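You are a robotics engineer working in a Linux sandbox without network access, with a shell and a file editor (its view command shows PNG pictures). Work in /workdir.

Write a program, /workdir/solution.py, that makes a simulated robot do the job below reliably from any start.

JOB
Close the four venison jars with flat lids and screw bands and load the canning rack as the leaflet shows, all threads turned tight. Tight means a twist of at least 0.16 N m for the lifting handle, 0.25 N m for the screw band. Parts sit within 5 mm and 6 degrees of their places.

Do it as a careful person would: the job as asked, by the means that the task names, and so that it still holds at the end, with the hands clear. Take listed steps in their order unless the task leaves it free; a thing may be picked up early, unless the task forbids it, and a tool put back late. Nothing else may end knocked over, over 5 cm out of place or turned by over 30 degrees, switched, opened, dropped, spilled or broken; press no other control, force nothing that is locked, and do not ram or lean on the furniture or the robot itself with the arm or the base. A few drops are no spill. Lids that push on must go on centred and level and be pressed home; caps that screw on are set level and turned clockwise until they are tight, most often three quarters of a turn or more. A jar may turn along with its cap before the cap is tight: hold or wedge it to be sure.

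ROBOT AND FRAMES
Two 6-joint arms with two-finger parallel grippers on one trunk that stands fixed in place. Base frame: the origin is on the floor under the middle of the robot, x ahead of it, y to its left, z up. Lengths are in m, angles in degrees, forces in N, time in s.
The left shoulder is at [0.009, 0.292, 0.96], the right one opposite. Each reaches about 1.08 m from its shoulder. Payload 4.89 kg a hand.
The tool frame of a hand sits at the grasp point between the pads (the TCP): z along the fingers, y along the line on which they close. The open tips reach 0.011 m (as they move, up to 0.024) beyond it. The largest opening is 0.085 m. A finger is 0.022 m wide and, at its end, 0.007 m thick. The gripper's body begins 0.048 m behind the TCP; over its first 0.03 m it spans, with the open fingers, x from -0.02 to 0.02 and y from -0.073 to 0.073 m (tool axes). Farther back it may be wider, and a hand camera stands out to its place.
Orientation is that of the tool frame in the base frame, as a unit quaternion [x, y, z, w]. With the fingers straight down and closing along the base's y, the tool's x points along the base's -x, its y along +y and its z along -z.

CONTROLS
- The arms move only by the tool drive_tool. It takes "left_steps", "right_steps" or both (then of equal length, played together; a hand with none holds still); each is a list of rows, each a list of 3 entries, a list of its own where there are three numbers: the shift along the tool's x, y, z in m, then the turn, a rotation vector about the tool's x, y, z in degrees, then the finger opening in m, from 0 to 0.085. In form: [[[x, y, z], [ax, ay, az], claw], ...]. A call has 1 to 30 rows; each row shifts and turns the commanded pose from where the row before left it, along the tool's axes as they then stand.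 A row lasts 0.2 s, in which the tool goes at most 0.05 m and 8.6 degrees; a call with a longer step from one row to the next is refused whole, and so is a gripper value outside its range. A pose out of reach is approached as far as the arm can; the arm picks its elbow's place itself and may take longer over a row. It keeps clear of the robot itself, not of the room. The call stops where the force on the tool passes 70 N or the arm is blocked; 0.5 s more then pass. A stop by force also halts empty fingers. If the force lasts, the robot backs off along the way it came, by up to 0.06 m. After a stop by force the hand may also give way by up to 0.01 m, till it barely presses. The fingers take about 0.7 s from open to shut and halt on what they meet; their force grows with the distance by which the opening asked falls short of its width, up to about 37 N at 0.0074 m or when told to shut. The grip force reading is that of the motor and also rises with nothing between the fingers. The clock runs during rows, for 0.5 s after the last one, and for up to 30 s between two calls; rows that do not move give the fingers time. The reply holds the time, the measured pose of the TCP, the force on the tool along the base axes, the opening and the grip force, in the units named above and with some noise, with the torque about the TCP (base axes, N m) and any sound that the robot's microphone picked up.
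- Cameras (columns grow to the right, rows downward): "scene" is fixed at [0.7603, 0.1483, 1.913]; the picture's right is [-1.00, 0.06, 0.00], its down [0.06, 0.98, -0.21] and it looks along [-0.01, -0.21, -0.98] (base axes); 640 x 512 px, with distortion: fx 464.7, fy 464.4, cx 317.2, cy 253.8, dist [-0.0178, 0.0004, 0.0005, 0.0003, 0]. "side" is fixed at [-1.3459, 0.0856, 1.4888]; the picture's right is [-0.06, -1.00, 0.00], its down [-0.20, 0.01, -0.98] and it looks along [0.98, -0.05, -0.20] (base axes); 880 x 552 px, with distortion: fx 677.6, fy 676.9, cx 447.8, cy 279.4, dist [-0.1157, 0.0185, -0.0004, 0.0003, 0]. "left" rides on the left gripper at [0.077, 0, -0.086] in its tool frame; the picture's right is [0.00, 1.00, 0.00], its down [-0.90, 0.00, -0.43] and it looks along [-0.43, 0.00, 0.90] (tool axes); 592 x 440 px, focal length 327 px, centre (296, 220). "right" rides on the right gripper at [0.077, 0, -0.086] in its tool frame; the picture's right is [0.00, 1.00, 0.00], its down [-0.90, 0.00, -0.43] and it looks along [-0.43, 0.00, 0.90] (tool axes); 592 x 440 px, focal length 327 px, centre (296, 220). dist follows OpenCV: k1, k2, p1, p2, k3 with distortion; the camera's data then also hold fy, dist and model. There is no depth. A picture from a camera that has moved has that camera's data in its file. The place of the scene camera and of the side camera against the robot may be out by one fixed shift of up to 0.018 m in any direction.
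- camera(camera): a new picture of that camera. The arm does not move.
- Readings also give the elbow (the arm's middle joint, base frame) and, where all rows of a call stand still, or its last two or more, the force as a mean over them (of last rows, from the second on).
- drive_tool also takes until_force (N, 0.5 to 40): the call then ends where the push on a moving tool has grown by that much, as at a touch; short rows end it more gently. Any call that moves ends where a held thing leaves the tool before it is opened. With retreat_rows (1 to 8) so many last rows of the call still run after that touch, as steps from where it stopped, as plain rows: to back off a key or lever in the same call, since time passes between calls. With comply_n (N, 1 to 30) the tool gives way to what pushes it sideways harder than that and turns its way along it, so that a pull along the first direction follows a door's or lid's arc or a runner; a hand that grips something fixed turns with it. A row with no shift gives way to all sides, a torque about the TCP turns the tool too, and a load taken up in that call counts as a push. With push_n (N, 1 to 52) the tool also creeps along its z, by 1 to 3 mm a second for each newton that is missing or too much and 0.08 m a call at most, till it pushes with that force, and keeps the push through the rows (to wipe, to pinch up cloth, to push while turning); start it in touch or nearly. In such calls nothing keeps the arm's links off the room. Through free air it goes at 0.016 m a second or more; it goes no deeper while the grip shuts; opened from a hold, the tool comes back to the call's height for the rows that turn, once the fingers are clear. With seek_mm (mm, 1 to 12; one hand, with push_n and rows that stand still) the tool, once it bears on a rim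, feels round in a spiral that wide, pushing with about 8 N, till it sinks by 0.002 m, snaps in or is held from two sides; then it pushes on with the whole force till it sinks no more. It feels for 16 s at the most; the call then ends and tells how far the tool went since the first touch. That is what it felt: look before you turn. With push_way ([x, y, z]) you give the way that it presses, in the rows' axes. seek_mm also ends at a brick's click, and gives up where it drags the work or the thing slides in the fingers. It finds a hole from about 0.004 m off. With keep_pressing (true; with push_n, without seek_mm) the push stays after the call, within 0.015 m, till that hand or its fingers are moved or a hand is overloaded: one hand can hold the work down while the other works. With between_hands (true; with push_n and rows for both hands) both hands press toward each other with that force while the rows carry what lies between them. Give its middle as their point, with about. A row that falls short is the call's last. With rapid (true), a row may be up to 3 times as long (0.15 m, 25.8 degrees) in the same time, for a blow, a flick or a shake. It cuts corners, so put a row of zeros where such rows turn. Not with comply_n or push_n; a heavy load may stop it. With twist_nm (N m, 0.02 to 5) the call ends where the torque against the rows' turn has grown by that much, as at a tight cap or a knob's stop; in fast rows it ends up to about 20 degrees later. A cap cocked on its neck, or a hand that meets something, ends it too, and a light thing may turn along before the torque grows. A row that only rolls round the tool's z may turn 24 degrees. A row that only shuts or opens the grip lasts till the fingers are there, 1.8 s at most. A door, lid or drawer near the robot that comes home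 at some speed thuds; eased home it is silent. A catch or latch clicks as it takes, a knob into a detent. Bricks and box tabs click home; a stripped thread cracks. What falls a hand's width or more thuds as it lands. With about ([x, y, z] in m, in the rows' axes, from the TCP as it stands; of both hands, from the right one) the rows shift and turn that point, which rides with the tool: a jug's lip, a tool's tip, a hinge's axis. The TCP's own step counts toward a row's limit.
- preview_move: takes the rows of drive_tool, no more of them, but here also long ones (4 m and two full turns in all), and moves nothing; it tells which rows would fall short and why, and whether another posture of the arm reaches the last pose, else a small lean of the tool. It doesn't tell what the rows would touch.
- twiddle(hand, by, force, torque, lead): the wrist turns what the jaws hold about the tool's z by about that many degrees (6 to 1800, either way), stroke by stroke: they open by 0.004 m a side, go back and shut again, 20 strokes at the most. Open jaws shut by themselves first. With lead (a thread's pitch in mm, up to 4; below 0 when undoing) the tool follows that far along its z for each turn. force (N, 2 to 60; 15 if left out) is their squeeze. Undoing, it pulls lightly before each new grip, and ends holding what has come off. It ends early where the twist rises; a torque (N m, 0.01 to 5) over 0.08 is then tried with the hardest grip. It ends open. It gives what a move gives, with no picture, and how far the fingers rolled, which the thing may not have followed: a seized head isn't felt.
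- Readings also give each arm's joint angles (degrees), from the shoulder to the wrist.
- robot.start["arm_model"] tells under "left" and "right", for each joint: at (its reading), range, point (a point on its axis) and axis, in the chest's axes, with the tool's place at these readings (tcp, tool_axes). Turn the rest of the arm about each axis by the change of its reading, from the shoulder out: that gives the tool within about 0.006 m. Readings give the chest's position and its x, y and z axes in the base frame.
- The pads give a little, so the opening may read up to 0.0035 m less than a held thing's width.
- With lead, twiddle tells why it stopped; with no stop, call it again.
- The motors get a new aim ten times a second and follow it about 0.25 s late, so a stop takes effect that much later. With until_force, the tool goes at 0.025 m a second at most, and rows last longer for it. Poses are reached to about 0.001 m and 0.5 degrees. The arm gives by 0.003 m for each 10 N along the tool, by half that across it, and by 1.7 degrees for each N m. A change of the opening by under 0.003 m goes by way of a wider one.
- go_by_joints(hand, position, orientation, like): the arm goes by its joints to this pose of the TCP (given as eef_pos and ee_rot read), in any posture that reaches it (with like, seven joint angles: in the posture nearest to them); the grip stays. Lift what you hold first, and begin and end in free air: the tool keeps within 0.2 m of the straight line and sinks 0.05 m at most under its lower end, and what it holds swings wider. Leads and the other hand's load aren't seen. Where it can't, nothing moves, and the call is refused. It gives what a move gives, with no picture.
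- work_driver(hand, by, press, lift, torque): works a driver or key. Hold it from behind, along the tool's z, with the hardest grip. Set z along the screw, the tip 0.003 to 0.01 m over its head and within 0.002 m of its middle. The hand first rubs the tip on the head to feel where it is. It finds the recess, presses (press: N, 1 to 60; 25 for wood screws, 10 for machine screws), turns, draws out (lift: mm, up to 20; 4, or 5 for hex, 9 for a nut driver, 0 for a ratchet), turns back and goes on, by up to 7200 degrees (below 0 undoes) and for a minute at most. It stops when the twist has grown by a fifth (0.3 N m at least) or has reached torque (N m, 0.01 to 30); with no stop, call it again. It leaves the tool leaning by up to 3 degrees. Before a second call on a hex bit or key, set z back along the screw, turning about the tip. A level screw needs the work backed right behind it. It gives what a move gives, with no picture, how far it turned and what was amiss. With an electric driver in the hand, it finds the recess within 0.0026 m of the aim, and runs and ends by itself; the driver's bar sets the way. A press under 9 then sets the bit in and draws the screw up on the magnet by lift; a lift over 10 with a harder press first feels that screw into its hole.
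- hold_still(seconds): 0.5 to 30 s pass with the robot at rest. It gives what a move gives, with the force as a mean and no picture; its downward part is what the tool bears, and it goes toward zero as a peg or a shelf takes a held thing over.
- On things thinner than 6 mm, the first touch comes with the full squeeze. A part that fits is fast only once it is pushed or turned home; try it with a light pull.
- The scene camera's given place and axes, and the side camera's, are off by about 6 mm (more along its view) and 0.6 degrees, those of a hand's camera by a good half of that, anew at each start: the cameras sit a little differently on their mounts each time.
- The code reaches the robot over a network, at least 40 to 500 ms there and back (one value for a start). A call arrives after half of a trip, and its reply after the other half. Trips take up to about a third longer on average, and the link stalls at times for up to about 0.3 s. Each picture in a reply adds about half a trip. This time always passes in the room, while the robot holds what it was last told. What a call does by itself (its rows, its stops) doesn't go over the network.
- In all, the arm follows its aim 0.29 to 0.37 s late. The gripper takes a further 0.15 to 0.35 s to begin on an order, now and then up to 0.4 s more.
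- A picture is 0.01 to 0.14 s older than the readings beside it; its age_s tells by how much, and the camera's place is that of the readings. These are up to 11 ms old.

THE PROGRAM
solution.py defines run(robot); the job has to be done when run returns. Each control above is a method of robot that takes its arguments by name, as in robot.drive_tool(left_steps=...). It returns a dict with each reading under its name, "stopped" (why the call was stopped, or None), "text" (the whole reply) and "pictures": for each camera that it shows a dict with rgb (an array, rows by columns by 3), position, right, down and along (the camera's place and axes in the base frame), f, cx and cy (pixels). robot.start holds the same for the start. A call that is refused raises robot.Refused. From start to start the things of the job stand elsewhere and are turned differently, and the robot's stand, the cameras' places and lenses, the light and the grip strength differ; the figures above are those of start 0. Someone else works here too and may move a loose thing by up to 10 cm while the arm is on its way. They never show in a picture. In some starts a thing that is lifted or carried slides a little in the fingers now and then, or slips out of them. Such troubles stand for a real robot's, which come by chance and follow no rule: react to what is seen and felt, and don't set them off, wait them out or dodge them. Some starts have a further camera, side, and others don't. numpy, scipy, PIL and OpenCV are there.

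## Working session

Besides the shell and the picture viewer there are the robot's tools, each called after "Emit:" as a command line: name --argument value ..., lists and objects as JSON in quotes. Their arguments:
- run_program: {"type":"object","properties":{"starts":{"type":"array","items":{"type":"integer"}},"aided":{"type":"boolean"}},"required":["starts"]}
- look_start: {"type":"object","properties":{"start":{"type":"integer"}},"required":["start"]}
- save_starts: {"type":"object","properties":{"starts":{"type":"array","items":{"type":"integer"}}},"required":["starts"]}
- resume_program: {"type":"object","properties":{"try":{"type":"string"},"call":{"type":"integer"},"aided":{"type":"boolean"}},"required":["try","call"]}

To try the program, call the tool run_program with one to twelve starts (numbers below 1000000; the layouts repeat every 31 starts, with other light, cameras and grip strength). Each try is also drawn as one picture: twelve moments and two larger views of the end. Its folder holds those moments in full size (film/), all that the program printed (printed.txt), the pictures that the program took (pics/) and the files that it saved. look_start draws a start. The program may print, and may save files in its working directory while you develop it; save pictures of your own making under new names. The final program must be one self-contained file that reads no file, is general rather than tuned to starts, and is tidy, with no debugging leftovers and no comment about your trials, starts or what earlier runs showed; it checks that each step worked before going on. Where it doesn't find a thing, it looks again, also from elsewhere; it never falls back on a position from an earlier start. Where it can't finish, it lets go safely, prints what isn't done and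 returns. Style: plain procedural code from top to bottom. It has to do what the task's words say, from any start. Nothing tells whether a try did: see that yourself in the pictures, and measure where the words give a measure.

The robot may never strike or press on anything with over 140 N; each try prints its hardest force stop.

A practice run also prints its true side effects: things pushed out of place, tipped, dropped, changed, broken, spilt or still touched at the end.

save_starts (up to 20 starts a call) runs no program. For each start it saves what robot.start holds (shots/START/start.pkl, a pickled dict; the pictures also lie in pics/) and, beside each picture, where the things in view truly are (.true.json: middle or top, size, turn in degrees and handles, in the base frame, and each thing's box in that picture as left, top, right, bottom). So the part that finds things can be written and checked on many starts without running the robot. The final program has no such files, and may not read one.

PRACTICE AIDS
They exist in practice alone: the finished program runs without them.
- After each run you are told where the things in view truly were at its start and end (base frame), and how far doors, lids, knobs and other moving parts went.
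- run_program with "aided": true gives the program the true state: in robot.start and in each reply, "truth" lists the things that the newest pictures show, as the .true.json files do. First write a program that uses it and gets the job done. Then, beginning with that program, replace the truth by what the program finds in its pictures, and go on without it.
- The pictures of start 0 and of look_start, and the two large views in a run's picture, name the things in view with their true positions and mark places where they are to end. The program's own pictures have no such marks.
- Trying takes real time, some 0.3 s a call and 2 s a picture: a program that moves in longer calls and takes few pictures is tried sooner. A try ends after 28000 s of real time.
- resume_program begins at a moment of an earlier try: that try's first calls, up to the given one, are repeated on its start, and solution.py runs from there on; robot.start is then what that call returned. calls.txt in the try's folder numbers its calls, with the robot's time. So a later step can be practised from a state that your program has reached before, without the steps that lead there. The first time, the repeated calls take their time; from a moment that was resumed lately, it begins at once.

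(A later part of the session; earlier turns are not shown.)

Emit:
run_program --starts '[112,113,114,115,116,117,118,119,120,121,122,123]' --aided false

```text
start 112: the program ran to its end; ended at 1544 s after 718 calls; force stops 0; side effects: none; picture: runs/045_start112/film.png
truly, at the start (base frame, m): canning rack middle [0.636, 0.033, 0.938], turned -44.0 degrees; venison jar middle [0.479, 0.143, 0.96], turned -11.0 degrees; flat lid middle [0.922, -0.054, 0.932], turned -37.0 degrees; venison jar middle [0.572, 0.205, 0.96], turned 26.0 degrees; flat lid middle [0.991, -0.106, 0.932], turned -37.0 degrees; venison jar middle [0.472, 0.285, 0.96], turned 87.0 degrees; flat lid middle [0.869, -0.125, 0.932], turned -37.0 degrees; venison jar middle [0.61, 0.329, 0.96], turned 151.0 degrees; flat lid middle [0.938, -0.176, 0.932], turned -37.0 degrees; lifting handle middle [0.721, 0.167, 0.923], turned 43.0 degrees; screw band middle [0.718, -0.114, 0.922], turned -66.0 degrees; screw band middle [0.762, -0.214, 0.922], turned -44.0 degrees; screw band middle [0.842, -0.289, 0.922], turned -118.0 degrees; screw band middle [0.792, -0.038, 0.922], turned -52.0 degrees; steel mixing bowl middle [0.863, 0.297, 0.976], turned -45.0 degrees
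truly, at the end (base frame, m): canning rack middle [0.636, 0.033, 0.938], turned -44.0 degrees; venison jar middle [0.638, -0.032, 0.966], turned -43.0 degrees; flat lid middle [0.638, -0.032, 1.011], turned -83.0 degrees; venison jar middle [0.703, 0.034, 0.966], turned -14.0 degrees; flat lid middle [0.573, 0.033, 1.011], turned -80.0 degrees; venison jar middle [0.637, 0.099, 0.966], turned 37.0 degrees; flat lid middle [0.703, 0.034, 1.011], turned -79.0 degrees; venison jar middle [0.573, 0.033, 0.966], turned 99.0 degrees; flat lid middle [0.637, 0.099, 1.011], turned -76.0 degrees; lifting handle middle [0.636, 0.033, 1.009], turned -128.0 degrees; screw band middle [0.703, 0.034, 1.008], turned 155.0 degrees; screw band middle [0.637, 0.099, 1.008], turned -176.0 degrees; screw band middle [0.573, 0.033, 1.008], turned 115.0 degrees; screw band middle [0.638, -0.032, 1.008], turned 163.0 degrees; kitchen scale tare button middle [0.452, 0.699, 0.933], slid to -0.0 (shut 0.0, open 0.002)
truly, parts that move: kitchen scale tare button slides from 0 (shut) to 2 (open) mm: -0 at the start, -0 to -0 on the way, -0 at the end
While screwing a band on: the band is no longer where it was.
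Done.

start 113: the program ran to its end; ended at 1441 s after 695 calls; force stops 0; side effects: none; picture: runs/045_start113/film.png
truly, at the start (base frame, m): canning rack middle [0.567, 0.115, 0.938], turned -49.0 degrees; venison jar middle [0.407, 0.192, 0.96], turned -50.0 degrees; flat lid middle [0.876, 0.033, 0.932], turned -45.0 degrees; venison jar middle [0.472, 0.294, 0.96], turned -9.0 degrees; flat lid middle [0.937, -0.028, 0.932], turned -45.0 degrees; venison jar middle [0.399, 0.498, 0.96], turned -50.0 degrees; flat lid middle [0.814, -0.029, 0.932], turned -45.0 degrees; venison jar middle [0.539, 0.476, 0.96], turned 175.0 degrees; flat lid middle [0.874, -0.09, 0.932], turned -45.0 degrees; lifting handle middle [0.659, 0.255, 0.923], turned 46.0 degrees; screw band middle [0.625, -0.055, 0.922], turned -53.0 degrees; screw band middle [0.687, -0.141, 0.922], turned -45.0 degrees; screw band middle [0.782, -0.176, 0.922], turned 151.0 degrees; screw band middle [0.698, -0.005, 0.922], turned -40.0 degrees; steel mixing bowl middle [0.792, 0.368, 0.976], turned -45.0 degrees
truly, at the end (base frame, m): canning rack middle [0.567, 0.116, 0.938], turned -49.0 degrees; venison jar middle [0.634, 0.111, 0.966], turned -102.0 degrees; flat lid middle [0.564, 0.052, 1.011], turned -88.0 degrees; venison jar middle [0.564, 0.052, 0.966], turned -63.0 degrees; flat lid middle [0.503, 0.121, 1.011], turned -85.0 degrees; venison jar middle [0.503, 0.121, 0.966], turned -137.0 degrees; flat lid middle [0.634, 0.111, 1.011], turned -91.0 degrees; venison jar middle [0.572, 0.182, 0.966], turned 98.0 degrees; flat lid middle [0.572, 0.182, 1.011], turned -75.0 degrees; lifting handle middle [0.567, 0.116, 1.009], turned -139.0 degrees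; screw band middle [0.634, 0.111, 1.008], turned 130.0 degrees; screw band middle [0.572, 0.182, 1.008], turned -173.0 degrees; screw band middle [0.503, 0.121, 1.008], turned 26.0 degrees; screw band middle [0.564, 0.052, 1.008], turned -178.0 degrees; kitchen scale tare button middle [0.381, 0.77, 0.933], slid to -0.0 (shut 0.0, open 0.002)
truly, parts that move: kitchen scale tare button slides from 0 (shut) to 2 (open) mm: -0 at the start, -0 to -0 on the way, -0 at the end
Done.

start 114: the program ran to its end; ended at 1483 s after 714 calls; force stops 0; side effects: none; picture: runs/045_start114/film.png
truly, at the start (base frame, m): canning rack middle [0.622, 0.098, 0.938], turned -45.0 degrees; venison jar middle [0.413, 0.165, 0.96], turned -47.0 degrees; flat lid middle [0.888, -0.046, 0.932], turned -46.0 degrees; venison jar middle [0.525, 0.244, 0.96], turned 27.0 degrees; flat lid middle [0.947, -0.107, 0.932], turned -46.0 degrees; venison jar middle [0.443, 0.328, 0.96], turned 103.0 degrees; flat lid middle [0.824, -0.107, 0.932], turned -46.0 degrees; venison jar middle [0.541, 0.435, 0.96], turned -160.0 degrees; flat lid middle [0.884, -0.169, 0.932], turned -46.0 degrees; lifting handle middle [0.681, 0.242, 0.923], turned 43.0 degrees; screw band middle [0.658, -0.08, 0.922], turned -45.0 degrees; screw band middle [0.748, -0.177, 0.922], turned -98.0 degrees; screw band middle [0.819, -0.248, 0.922], turned 60.0 degrees; screw band middle [0.771, 0.019, 0.922], turned -39.0 degrees; steel mixing bowl middle [0.827, 0.332, 0.976], turned -45.0 degrees; measuring jug middle [0.7, 0.658, 0.986], turned 115.0 degrees
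truly, at the end (base frame, m): canning rack middle [0.622, 0.098, 0.938], turned -45.0 degrees; venison jar middle [0.624, 0.034, 0.966], turned -82.0 degrees; flat lid middle [0.623, 0.034, 1.011], turned -88.0 degrees; venison jar middle [0.689, 0.099, 0.966], turned -19.0 degrees; flat lid middle [0.558, 0.1, 1.011], turned -84.0 degrees; venison jar middle [0.624, 0.164, 0.966], turned 44.0 degrees; flat lid middle [0.689, 0.099, 1.011], turned -84.0 degrees; venison jar middle [0.558, 0.1, 0.966], turned 129.0 degrees; flat lid middle [0.624, 0.164, 1.011], turned -72.0 degrees; lifting handle middle [0.622, 0.098, 1.009], turned -136.0 degrees; screw band middle [0.689, 0.099, 1.008], turned 139.0 degrees; screw band middle [0.624, 0.164, 1.008], turned 132.0 degrees; screw band middle [0.558, 0.1, 1.008], turned -64.0 degrees; screw band middle [0.624, 0.034, 1.008], turned -171.0 degrees
Done.

start 115: the program ran to its end; ended at 1638 s after 717 calls; force stops 0; side effects: none; picture: runs/045_start115/film.png
truly, at the start (base frame, m): canning rack middle [0.571, 0.121, 0.938], turned -46.0 degrees; venison jar middle [0.397, 0.197, 0.96], turned -51.0 degrees; flat lid middle [0.889, 0.03, 0.932], turned -43.0 degrees; venison jar middle [0.501, 0.278, 0.96], turned 28.0 degrees; flat lid middle [0.951, -0.028, 0.932], turned -43.0 degrees; venison jar middle [0.395, 0.359, 0.96], turned 116.0 degrees; flat lid middle [0.828, -0.034, 0.932], turned -43.0 degrees; venison jar middle [0.588, 0.432, 0.96], turned 164.0 degrees; flat lid middle [0.891, -0.093, 0.932], turned -43.0 degrees; lifting handle middle [0.637, 0.271, 0.923], turned 44.0 degrees; screw band middle [0.63, -0.047, 0.922], turned 125.0 degrees; screw band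 middle [0.71, -0.122, 0.922], turned -37.0 degrees; screw band middle [0.801, -0.166, 0.922], turned -14.0 degrees; screw band middle [0.782, 0.066, 0.922], turned -29.0 degrees; steel mixing bowl middle [0.792, 0.368, 0.976], turned -45.0 degrees
truly, at the end (base frame, m): canning rack middle [0.571, 0.121, 0.938], turned -46.0 degrees; venison jar middle [0.57, 0.057, 0.966], turned -90.0 degrees; flat lid middle [0.57, 0.058, 1.011], turned -86.0 degrees; venison jar middle [0.638, 0.121, 0.966], turned -22.0 degrees; flat lid middle [0.507, 0.125, 1.011], turned -79.0 degrees; venison jar middle [0.575, 0.187, 0.966], turned 58.0 degrees; flat lid middle [0.638, 0.121, 1.011], turned -83.0 degrees; venison jar middle [0.507, 0.125, 0.966], turned 99.0 degrees; flat lid middle [0.575, 0.187, 1.011], turned -59.0 degrees; lifting handle middle [0.571, 0.121, 1.009], turned -132.0 degrees; screw band middle [0.638, 0.121, 1.008], turned -50.0 degrees; screw band middle [0.575, 0.187, 1.008], turned -162.0 degrees; screw band middle [0.507, 0.125, 1.008], turned -136.0 degrees; screw band middle [0.57, 0.057, 1.008], turned -172.0 degrees; kitchen scale tare button middle [0.381, 0.77, 0.933], slid to -0.0 (shut 0.0, open 0.002)
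truly, parts that move: kitchen scale tare button slides from 0 (shut) to 2 (open) mm: -0 at the start, -0 to -0 on the way, -0 at the end
Done.

start 116: the program ran to its end; ended at 1563 s after 715 calls; force stops 0; side effects: none; picture: runs/045_start116/film.png
truly, at the start (base frame, m): canning rack middle [0.526, 0.009, 0.938], turned -46.0 degrees; venison jar middle [0.392, 0.101, 0.96], turned -52.0 degrees; flat lid middle [0.806, -0.106, 0.932], turned -39.0 degrees; venison jar middle [0.492, 0.21, 0.96], turned 44.0 degrees; flat lid middle [0.873, -0.159, 0.932], turned -39.0 degrees; venison jar middle [0.306, 0.128, 0.96], turned -136.0 degrees; flat lid middle [0.751, -0.174, 0.932], turned -39.0 degrees; venison jar middle [0.517, 0.369, 0.96], turned 163.0 degrees; flat lid middle [0.818, -0.228, 0.932], turned -39.0 degrees; lifting handle middle [0.604, 0.167, 0.923], turned 54.0 degrees; screw band middle [0.609, -0.158, 0.922], turned -40.0 degrees; screw band middle [0.679, -0.251, 0.922], turned -44.0 degrees; screw band middle [0.742, -0.311, 0.922], turned -43.0 degrees; screw band middle [0.671, -0.07, 0.922], turned -42.0 degrees; steel mixing bowl middle [0.757, 0.262, 0.976], turned -45.0 degrees; measuring jug middle [0.629, 0.587, 0.986], turned 115.0 degrees
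truly, at the end (base frame, m): canning rack middle [0.526, 0.009, 0.938], turned -46.0 degrees; venison jar middle [0.593, 0.007, 0.966], turned -79.0 degrees; flat lid middle [0.527, -0.056, 1.011], turned -82.0 degrees; venison jar middle [0.528, -0.056, 0.966], turned -3.0 degrees; flat lid middle [0.463, 0.011, 1.011], turned -77.0 degrees; venison jar middle [0.529, 0.074, 0.966], turned -159.0 degrees; flat lid middle [0.593, 0.007, 1.011], turned -78.0 degrees; venison jar middle [0.464, 0.011, 0.966], turned 101.0 degrees; flat lid middle [0.529, 0.073, 1.011], turned -72.0 degrees; lifting handle middle [0.526, 0.009, 1.009], turned -127.0 degrees; screw band middle [0.593, 0.007, 1.008], turned -164.0 degrees; screw band middle [0.529, 0.074, 1.008], turned -170.0 degrees; screw band middle [0.464, 0.011, 1.008], turned -163.0 degrees; screw band middle [0.528, -0.056, 1.008], turned 175.0 degrees; measuring jug middle [0.629, 0.587, 0.986], turned 115.0 degrees
While loading a jar: the jar is no longer where it was.
Done.

start 117: the program ran to its end; ended at 1508 s after 703 calls; force stops 0; side effects: none; picture: runs/045_start117/film.png
truly, at the start (base frame, m): canning rack middle [0.655, 0.06, 0.938], turned -44.0 degrees; venison jar middle [0.451, 0.129, 0.96], turned -56.0 degrees; flat lid middle [0.931, -0.06, 0.932], turned -59.0 degrees; venison jar middle [0.54, 0.179, 0.96], turned 15.0 degrees; flat lid middle [0.975, -0.134, 0.932], turned -59.0 degrees; venison jar middle [0.489, 0.271, 0.96], turned 67.0 degrees; flat lid middle [0.855, -0.105, 0.932], turned -59.0 degrees; venison jar middle [0.662, 0.386, 0.96], turned -171.0 degrees; flat lid middle [0.9, -0.179, 0.932], turned -59.0 degrees; lifting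 handle middle [0.716, 0.206, 0.923], turned 43.0 degrees; screw band middle [0.71, -0.101, 0.922], turned -44.0 degrees; screw band middle [0.772, -0.21, 0.922], turned -43.0 degrees; screw band middle [0.837, -0.269, 0.922], turned 123.0 degrees; screw band middle [0.785, -0.031, 0.922], turned -51.0 degrees; steel mixing bowl middle [0.863, 0.297, 0.976], turned -45.0 degrees
truly, at the end (base frame, m): canning rack middle [0.655, 0.06, 0.938], turned -44.0 degrees; venison jar middle [0.656, -0.003, 0.966], turned -83.0 degrees; flat lid middle [0.656, -0.003, 1.011], turned -97.0 degrees; venison jar middle [0.721, 0.063, 0.966], turned -20.0 degrees; flat lid middle [0.59, 0.061, 1.011], turned -103.0 degrees; venison jar middle [0.655, 0.127, 0.966], turned 28.0 degrees; flat lid middle [0.721, 0.063, 1.011], turned -100.0 degrees; venison jar middle [0.59, 0.061, 0.966], turned 125.0 degrees; flat lid middle [0.655, 0.128, 1.011], turned -92.0 degrees; lifting handle middle [0.655, 0.06, 1.009], turned -135.0 degrees; screw band middle [0.721, 0.063, 1.008], turned -170.0 degrees; screw band middle [0.655, 0.127, 1.008], turned -169.0 degrees; screw band middle [0.59, 0.061, 1.008], turned -5.0 degrees; screw band middle [0.656, -0.003, 1.008], turned 178.0 degrees
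Done.

start 118: the program ran to its end; ended at 1444 s after 683 calls; force stops 0; side effects: none; picture: runs/045_start118/film.png
truly, at the start (base frame, m): canning rack middle [0.622, 0.098, 0.938], turned -45.0 degrees; venison jar middle [0.411, 0.176, 0.96], turned -37.0 degrees; flat lid middle [0.889, -0.032, 0.932], turned -50.0 degrees; venison jar middle [0.501, 0.227, 0.96], turned 46.0 degrees; flat lid middle [0.944, -0.097, 0.932], turned -50.0 degrees; venison jar middle [0.415, 0.326, 0.96], turned 171.0 degrees; flat lid middle [0.822, -0.088, 0.932], turned -50.0 degrees; venison jar middle [0.599, 0.433, 0.96], turned 142.0 degrees; flat lid middle [0.877, -0.154, 0.932], turned -50.0 degrees; lifting handle middle [0.681, 0.242, 0.923], turned 43.0 degrees; screw band middle [0.653, -0.097, 0.922], turned -40.0 degrees; screw band middle [0.703, -0.169, 0.922], turned 43.0 degrees; screw band middle [0.8, -0.228, 0.922], turned -41.0 degrees; screw band middle [0.741, -0.023, 0.922], turned -31.0 degrees; steel mixing bowl middle [0.827, 0.332, 0.976], turned -45.0 degrees; measuring jug middle [0.7, 0.658, 0.986], turned 115.0 degrees
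truly, at the end (base frame, m): canning rack middle [0.622, 0.098, 0.938], turned -45.0 degrees; venison jar middle [0.624, 0.034, 0.966], turned -72.0 degrees; flat lid middle [0.624, 0.034, 1.011], turned -95.0 degrees; venison jar middle [0.687, 0.1, 0.966], turned 3.0 degrees; flat lid middle [0.557, 0.101, 1.011], turned -79.0 degrees; venison jar middle [0.623, 0.164, 0.966], turned 111.0 degrees; flat lid middle [0.687, 0.1, 1.011], turned -91.0 degrees; venison jar middle [0.557, 0.101, 0.966], turned 74.0 degrees; flat lid middle [0.623, 0.164, 1.011], turned -77.0 degrees; lifting handle middle [0.622, 0.098, 1.009], turned -129.0 degrees; screw band middle [0.687, 0.1, 1.008], turned -178.0 degrees; screw band middle [0.623, 0.164, 1.008], turned -90.0 degrees; screw band middle [0.557, 0.101, 1.008], turned -167.0 degrees; screw band middle [0.624, 0.034, 1.008], turned -173.0 degrees
Done.

start 119: the program ran to its end; ended at 1646 s after 736 calls; force stops 0; side effects: none; picture: runs/045_start119/film.png
truly, at the start (base frame, m): canning rack middle [0.655, 0.05, 0.938], turned -45.0 degrees; venison jar middle [0.465, 0.104, 0.96], turned -38.0 degrees; flat lid middle [0.902, -0.064, 0.932], turned -44.0 degrees; venison jar middle [0.542, 0.164, 0.96], turned 27.0 degrees; flat lid middle [0.963, -0.124, 0.932], turned -44.0 degrees; venison jar middle [0.418, 0.247, 0.96], turned 13.0 degrees; flat lid middle [0.84, -0.128, 0.932], turned -44.0 degrees; venison jar middle [0.52, 0.35, 0.96], turned -173.0 degrees; flat lid middle [0.902, -0.187, 0.932], turned -44.0 degrees; lifting handle middle [0.716, 0.207, 0.923], turned 43.0 degrees; screw band middle [0.713, -0.126, 0.922], turned -53.0 degrees; screw band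 middle [0.783, -0.193, 0.922], turned -43.0 degrees; screw band middle [0.842, -0.277, 0.922], turned 43.0 degrees; screw band middle [0.776, -0.06, 0.922], turned -46.0 degrees; steel mixing bowl middle [0.863, 0.297, 0.976], turned -45.0 degrees; measuring jug middle [0.735, 0.623, 0.986], turned 115.0 degrees
truly, at the end (base frame, m): canning rack middle [0.655, 0.05, 0.938], turned -45.0 degrees; venison jar middle [0.657, -0.014, 0.966], turned -65.0 degrees; flat lid middle [0.657, -0.014, 1.011], turned -89.0 degrees; venison jar middle [0.721, 0.052, 0.966], turned -19.0 degrees; flat lid middle [0.592, 0.051, 1.011], turned -85.0 degrees; venison jar middle [0.655, 0.117, 0.966], turned -33.0 degrees; flat lid middle [0.721, 0.052, 1.011], turned -87.0 degrees; venison jar middle [0.592, 0.051, 0.966], turned 128.0 degrees; flat lid middle [0.654, 0.117, 1.011], turned -82.0 degrees; lifting handle middle [0.655, 0.05, 1.009], turned -134.0 degrees; screw band middle [0.721, 0.052, 1.008], turned 178.0 degrees; screw band middle [0.655, 0.117, 1.008], turned -176.0 degrees; screw band middle [0.592, 0.051, 1.008], turned -84.0 degrees; screw band middle [0.657, -0.014, 1.008], turned -178.0 degrees; kitchen scale tare button middle [0.452, 0.7, 0.933], slid to -0.0 (shut 0.0, open 0.002)
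truly, parts that move: kitchen scale tare button slides from 0 (shut) to 2 (open) mm: -0 at the start, -0 to -0 on the way, -0 at the end
Done.

start 120: the program ran to its end; ended at 1676 s after 725 calls; force stops 0; side effects: none; picture: runs/045_start120/film.png
truly, at the start (base frame, m): canning rack middle [0.622, 0.098, 0.938], turned -45.0 degrees; venison jar middle [0.425, 0.205, 0.96], turned -44.0 degrees; flat lid middle [0.909, -0.004, 0.932], turned -53.0 degrees; venison jar middle [0.53, 0.236, 0.96], turned 15.0 degrees; flat lid middle [0.96, -0.073, 0.932], turned -53.0 degrees; venison jar middle [0.454, 0.311, 0.96], turned 90.0 degrees; flat lid middle [0.838, -0.056, 0.932], turned -53.0 degrees; venison jar middle [0.634, 0.39, 0.96], turned 141.0 degrees; flat lid middle [0.89, -0.125, 0.932], turned -53.0 degrees; lifting handle middle [0.681, 0.242, 0.923], turned 43.0 degrees; screw band middle [0.68, -0.077, 0.922], turned -35.0 degrees; screw band middle [0.772, -0.145, 0.922], turned -62.0 degrees; screw band middle [0.807, -0.247, 0.922], turned 155.0 degrees; screw band middle [0.752, 0.015, 0.922], turned -45.0 degrees; steel mixing bowl middle [0.827, 0.332, 0.976], turned -45.0 degrees
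truly, at the end (base frame, m): canning rack middle [0.622, 0.098, 0.938], turned -45.0 degrees; venison jar middle [0.623, 0.034, 0.966], turned -43.0 degrees; flat lid middle [0.623, 0.034, 1.011], turned -96.0 degrees; venison jar middle [0.689, 0.099, 0.966], turned -28.0 degrees; flat lid middle [0.558, 0.097, 1.011], turned -94.0 degrees; venison jar middle [0.624, 0.164, 0.966], turned 41.0 degrees; flat lid middle [0.689, 0.099, 1.011], turned -157.0 degrees; venison jar middle [0.558, 0.098, 0.966], turned 80.0 degrees; flat lid middle [0.624, 0.164, 1.011], turned -95.0 degrees; lifting handle middle [0.622, 0.098, 1.009], turned -132.0 degrees; screw band middle [0.623, 0.034, 1.008], turned 151.0 degrees; screw band middle [0.624, 0.164, 1.008], turned 166.0 degrees; screw band middle [0.558, 0.098, 1.008], turned 22.0 degrees; screw band middle [0.689, 0.099, 1.008], turned -176.0 degrees
While loading a jar: the jar is no longer where it was.
While laying a lid: the lid slipped out of the fingers.
Done.

start 121: the program ran to its end; ended at 1592 s after 748 calls; force stops 0; side effects: none; picture: runs/045_start121/film.png
truly, at the start (base frame, m): canning rack middle [0.574, 0.129, 0.938], turned -49.0 degrees; venison jar middle [0.378, 0.188, 0.96], turned -31.0 degrees; flat lid middle [0.849, 0.016, 0.932], turned -37.0 degrees; venison jar middle [0.451, 0.246, 0.96], turned 23.0 degrees; flat lid middle [0.918, -0.036, 0.932], turned -37.0 degrees; venison jar middle [0.397, 0.334, 0.96], turned -85.0 degrees; flat lid middle [0.796, -0.054, 0.932], turned -37.0 degrees; venison jar middle [0.454, 0.444, 0.96], turned -158.0 degrees; flat lid middle [0.864, -0.106, 0.932], turned -37.0 degrees; lifting handle middle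 [0.645, 0.277, 0.923], turned 43.0 degrees; screw band middle [0.64, -0.068, 0.922], turned -62.0 degrees; screw band middle [0.713, -0.12, 0.922], turned -40.0 degrees; screw band middle [0.796, -0.183, 0.922], turned -54.0 degrees; screw band middle [0.721, 0.034, 0.922], turned -37.0 degrees; steel mixing bowl middle [0.792, 0.368, 0.976], turned -45.0 degrees
truly, at the end (base frame, m): canning rack middle [0.574, 0.13, 0.938], turned -49.0 degrees; venison jar middle [0.571, 0.066, 0.966], turned -70.0 degrees; flat lid middle [0.571, 0.067, 1.011], turned -78.0 degrees; venison jar middle [0.641, 0.126, 0.966], turned 46.0 degrees; flat lid middle [0.51, 0.136, 1.011], turned -75.0 degrees; venison jar middle [0.581, 0.195, 0.966], turned -148.0 degrees; flat lid middle [0.64, 0.127, 1.011], turned -77.0 degrees; venison jar middle [0.51, 0.135, 0.966], turned 124.0 degrees; flat lid middle [0.582, 0.195, 1.011], turned -72.0 degrees; lifting handle middle [0.574, 0.13, 1.009], turned -133.0 degrees; screw band middle [0.571, 0.066, 1.008], turned 161.0 degrees; screw band middle [0.581, 0.195, 1.008], turned -170.0 degrees; screw band middle [0.51, 0.135, 1.008], turned -177.0 degrees; screw band middle [0.641, 0.126, 1.008], turned -168.0 degrees; kitchen scale tare button middle [0.381, 0.77, 0.933], slid to -0.0 (shut 0.0, open 0.002)
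truly, parts that move: kitchen scale tare button slides from 0 (shut) to 2 (open) mm: -0 at the start, -0 to -0 on the way, -0 at the end
While loading a jar: the jar is no longer where it was.
While loading a jar: the jar slipped out of the fingers.
Done.

start 122: the program ran to its end; ended at 1770 s after 739 calls; force stops 0; side effects: none; picture: runs/045_start122/film.png
truly, at the start (base frame, m): canning rack middle [0.657, -0.008, 0.938], turned -45.0 degrees; venison jar middle [0.407, 0.077, 0.96], turned -33.0 degrees; flat lid middle [0.925, -0.099, 0.932], turned -39.0 degrees; venison jar middle [0.516, 0.097, 0.96], turned 47.0 degrees; flat lid middle [0.992, -0.154, 0.932], turned -39.0 degrees; venison jar middle [0.483, 0.19, 0.96], turned 77.0 degrees; flat lid middle [0.87, -0.168, 0.932], turned -39.0 degrees; venison jar middle [0.618, 0.253, 0.96], turned 174.0 degrees; flat lid middle [0.936, -0.222, 0.932], turned -39.0 degrees; lifting handle middle [0.716, 0.136, 0.923], turned 43.0 degrees; screw band middle [0.709, -0.194, 0.922], turned 26.0 degrees; screw band middle [0.793, -0.243, 0.922], turned 62.0 degrees; screw band middle [0.842, -0.343, 0.922], turned -46.0 degrees; screw band middle [0.809, -0.077, 0.922], turned -47.0 degrees
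truly, at the end (base frame, m): canning rack middle [0.657, -0.008, 0.938], turned -45.0 degrees; venison jar middle [0.659, 0.058, 0.966], turned -55.0 degrees; flat lid middle [0.658, -0.07, 1.011], turned -88.0 degrees; venison jar middle [0.723, -0.006, 0.966], turned 27.0 degrees; flat lid middle [0.593, -0.008, 1.011], turned -81.0 degrees; venison jar middle [0.593, -0.008, 0.966], turned 38.0 degrees; flat lid middle [0.723, -0.007, 1.011], turned -83.0 degrees; venison jar middle [0.658, -0.07, 0.966], turned 125.0 degrees; flat lid middle [0.659, 0.059, 1.011], turned -78.0 degrees; lifting handle middle [0.657, -0.008, 1.009], turned -133.0 degrees; screw band middle [0.723, -0.006, 1.008], turned -124.0 degrees; screw band middle [0.659, 0.058, 1.008], turned -70.0 degrees; screw band middle [0.593, -0.008, 1.008], turned -168.0 degrees; screw band middle [0.658, -0.07, 1.008], turned 167.0 degrees; kitchen scale tare button middle [0.452, 0.629, 0.933], slid to -0.0 (shut 0.0, open 0.002); kitchen scale middle [0.474, 0.728, 0.923], turned -45.0 degrees
truly, parts that move: kitchen scale tare button slides from 0 (shut) to 2 (open) mm: -0 at the start, -0 to -0 on the way, -0 at the end
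Done.

start 123: the program ran to its end; ended at 1590 s after 721 calls; force stops 0; side effects: none; picture: runs/045_start123/film.png
truly, at the start (base frame, m): canning rack middle [0.657, 0.063, 0.938], turned -45.0 degrees; venison jar middle [0.485, 0.13, 0.96], turned -50.0 degrees; flat lid middle [0.929, -0.056, 0.932], turned -43.0 degrees; venison jar middle [0.585, 0.218, 0.96], turned 25.0 degrees; flat lid middle [0.992, -0.115, 0.932], turned -43.0 degrees; venison jar middle [0.471, 0.287, 0.96], turned 100.0 degrees; flat lid middle [0.869, -0.12, 0.932], turned -43.0 degrees; venison jar middle [0.615, 0.362, 0.96], turned 136.0 degrees; flat lid middle [0.932, -0.179, 0.932], turned -43.0 degrees; lifting handle middle [0.713, 0.211, 0.923], turned 46.0 degrees; screw band middle [0.693, -0.124, 0.922], turned -61.0 degrees; screw band middle [0.75, -0.208, 0.922], turned -161.0 degrees; screw band middle [0.852, -0.256, 0.922], turned 45.0 degrees; screw band middle [0.804, -0.037, 0.922], turned -37.0 degrees; steel mixing bowl middle [0.863, 0.297, 0.976], turned -45.0 degrees
truly, at the end (base frame, m): canning rack middle [0.657, 0.063, 0.938], turned -45.0 degrees; venison jar middle [0.659, -0.001, 0.966], turned -81.0 degrees; flat lid middle [0.658, 0.0, 1.011], turned -88.0 degrees; venison jar middle [0.723, 0.064, 0.966], turned -18.0 degrees; flat lid middle [0.594, 0.065, 1.011], turned -85.0 degrees; venison jar middle [0.659, 0.128, 0.966], turned 48.0 degrees; flat lid middle [0.722, 0.064, 1.011], turned -83.0 degrees; venison jar middle [0.594, 0.065, 0.966], turned 78.0 degrees; flat lid middle [0.659, 0.128, 1.011], turned -68.0 degrees; lifting handle middle [0.657, 0.063, 1.009], turned -135.0 degrees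; screw band middle [0.723, 0.064, 1.008], turned 149.0 degrees; screw band middle [0.659, 0.128, 1.008], turned 65.0 degrees; screw band middle [0.594, 0.065, 1.008], turned -81.0 degrees; screw band middle [0.659, -0.001, 1.008], turned 178.0 degrees
Done.
```

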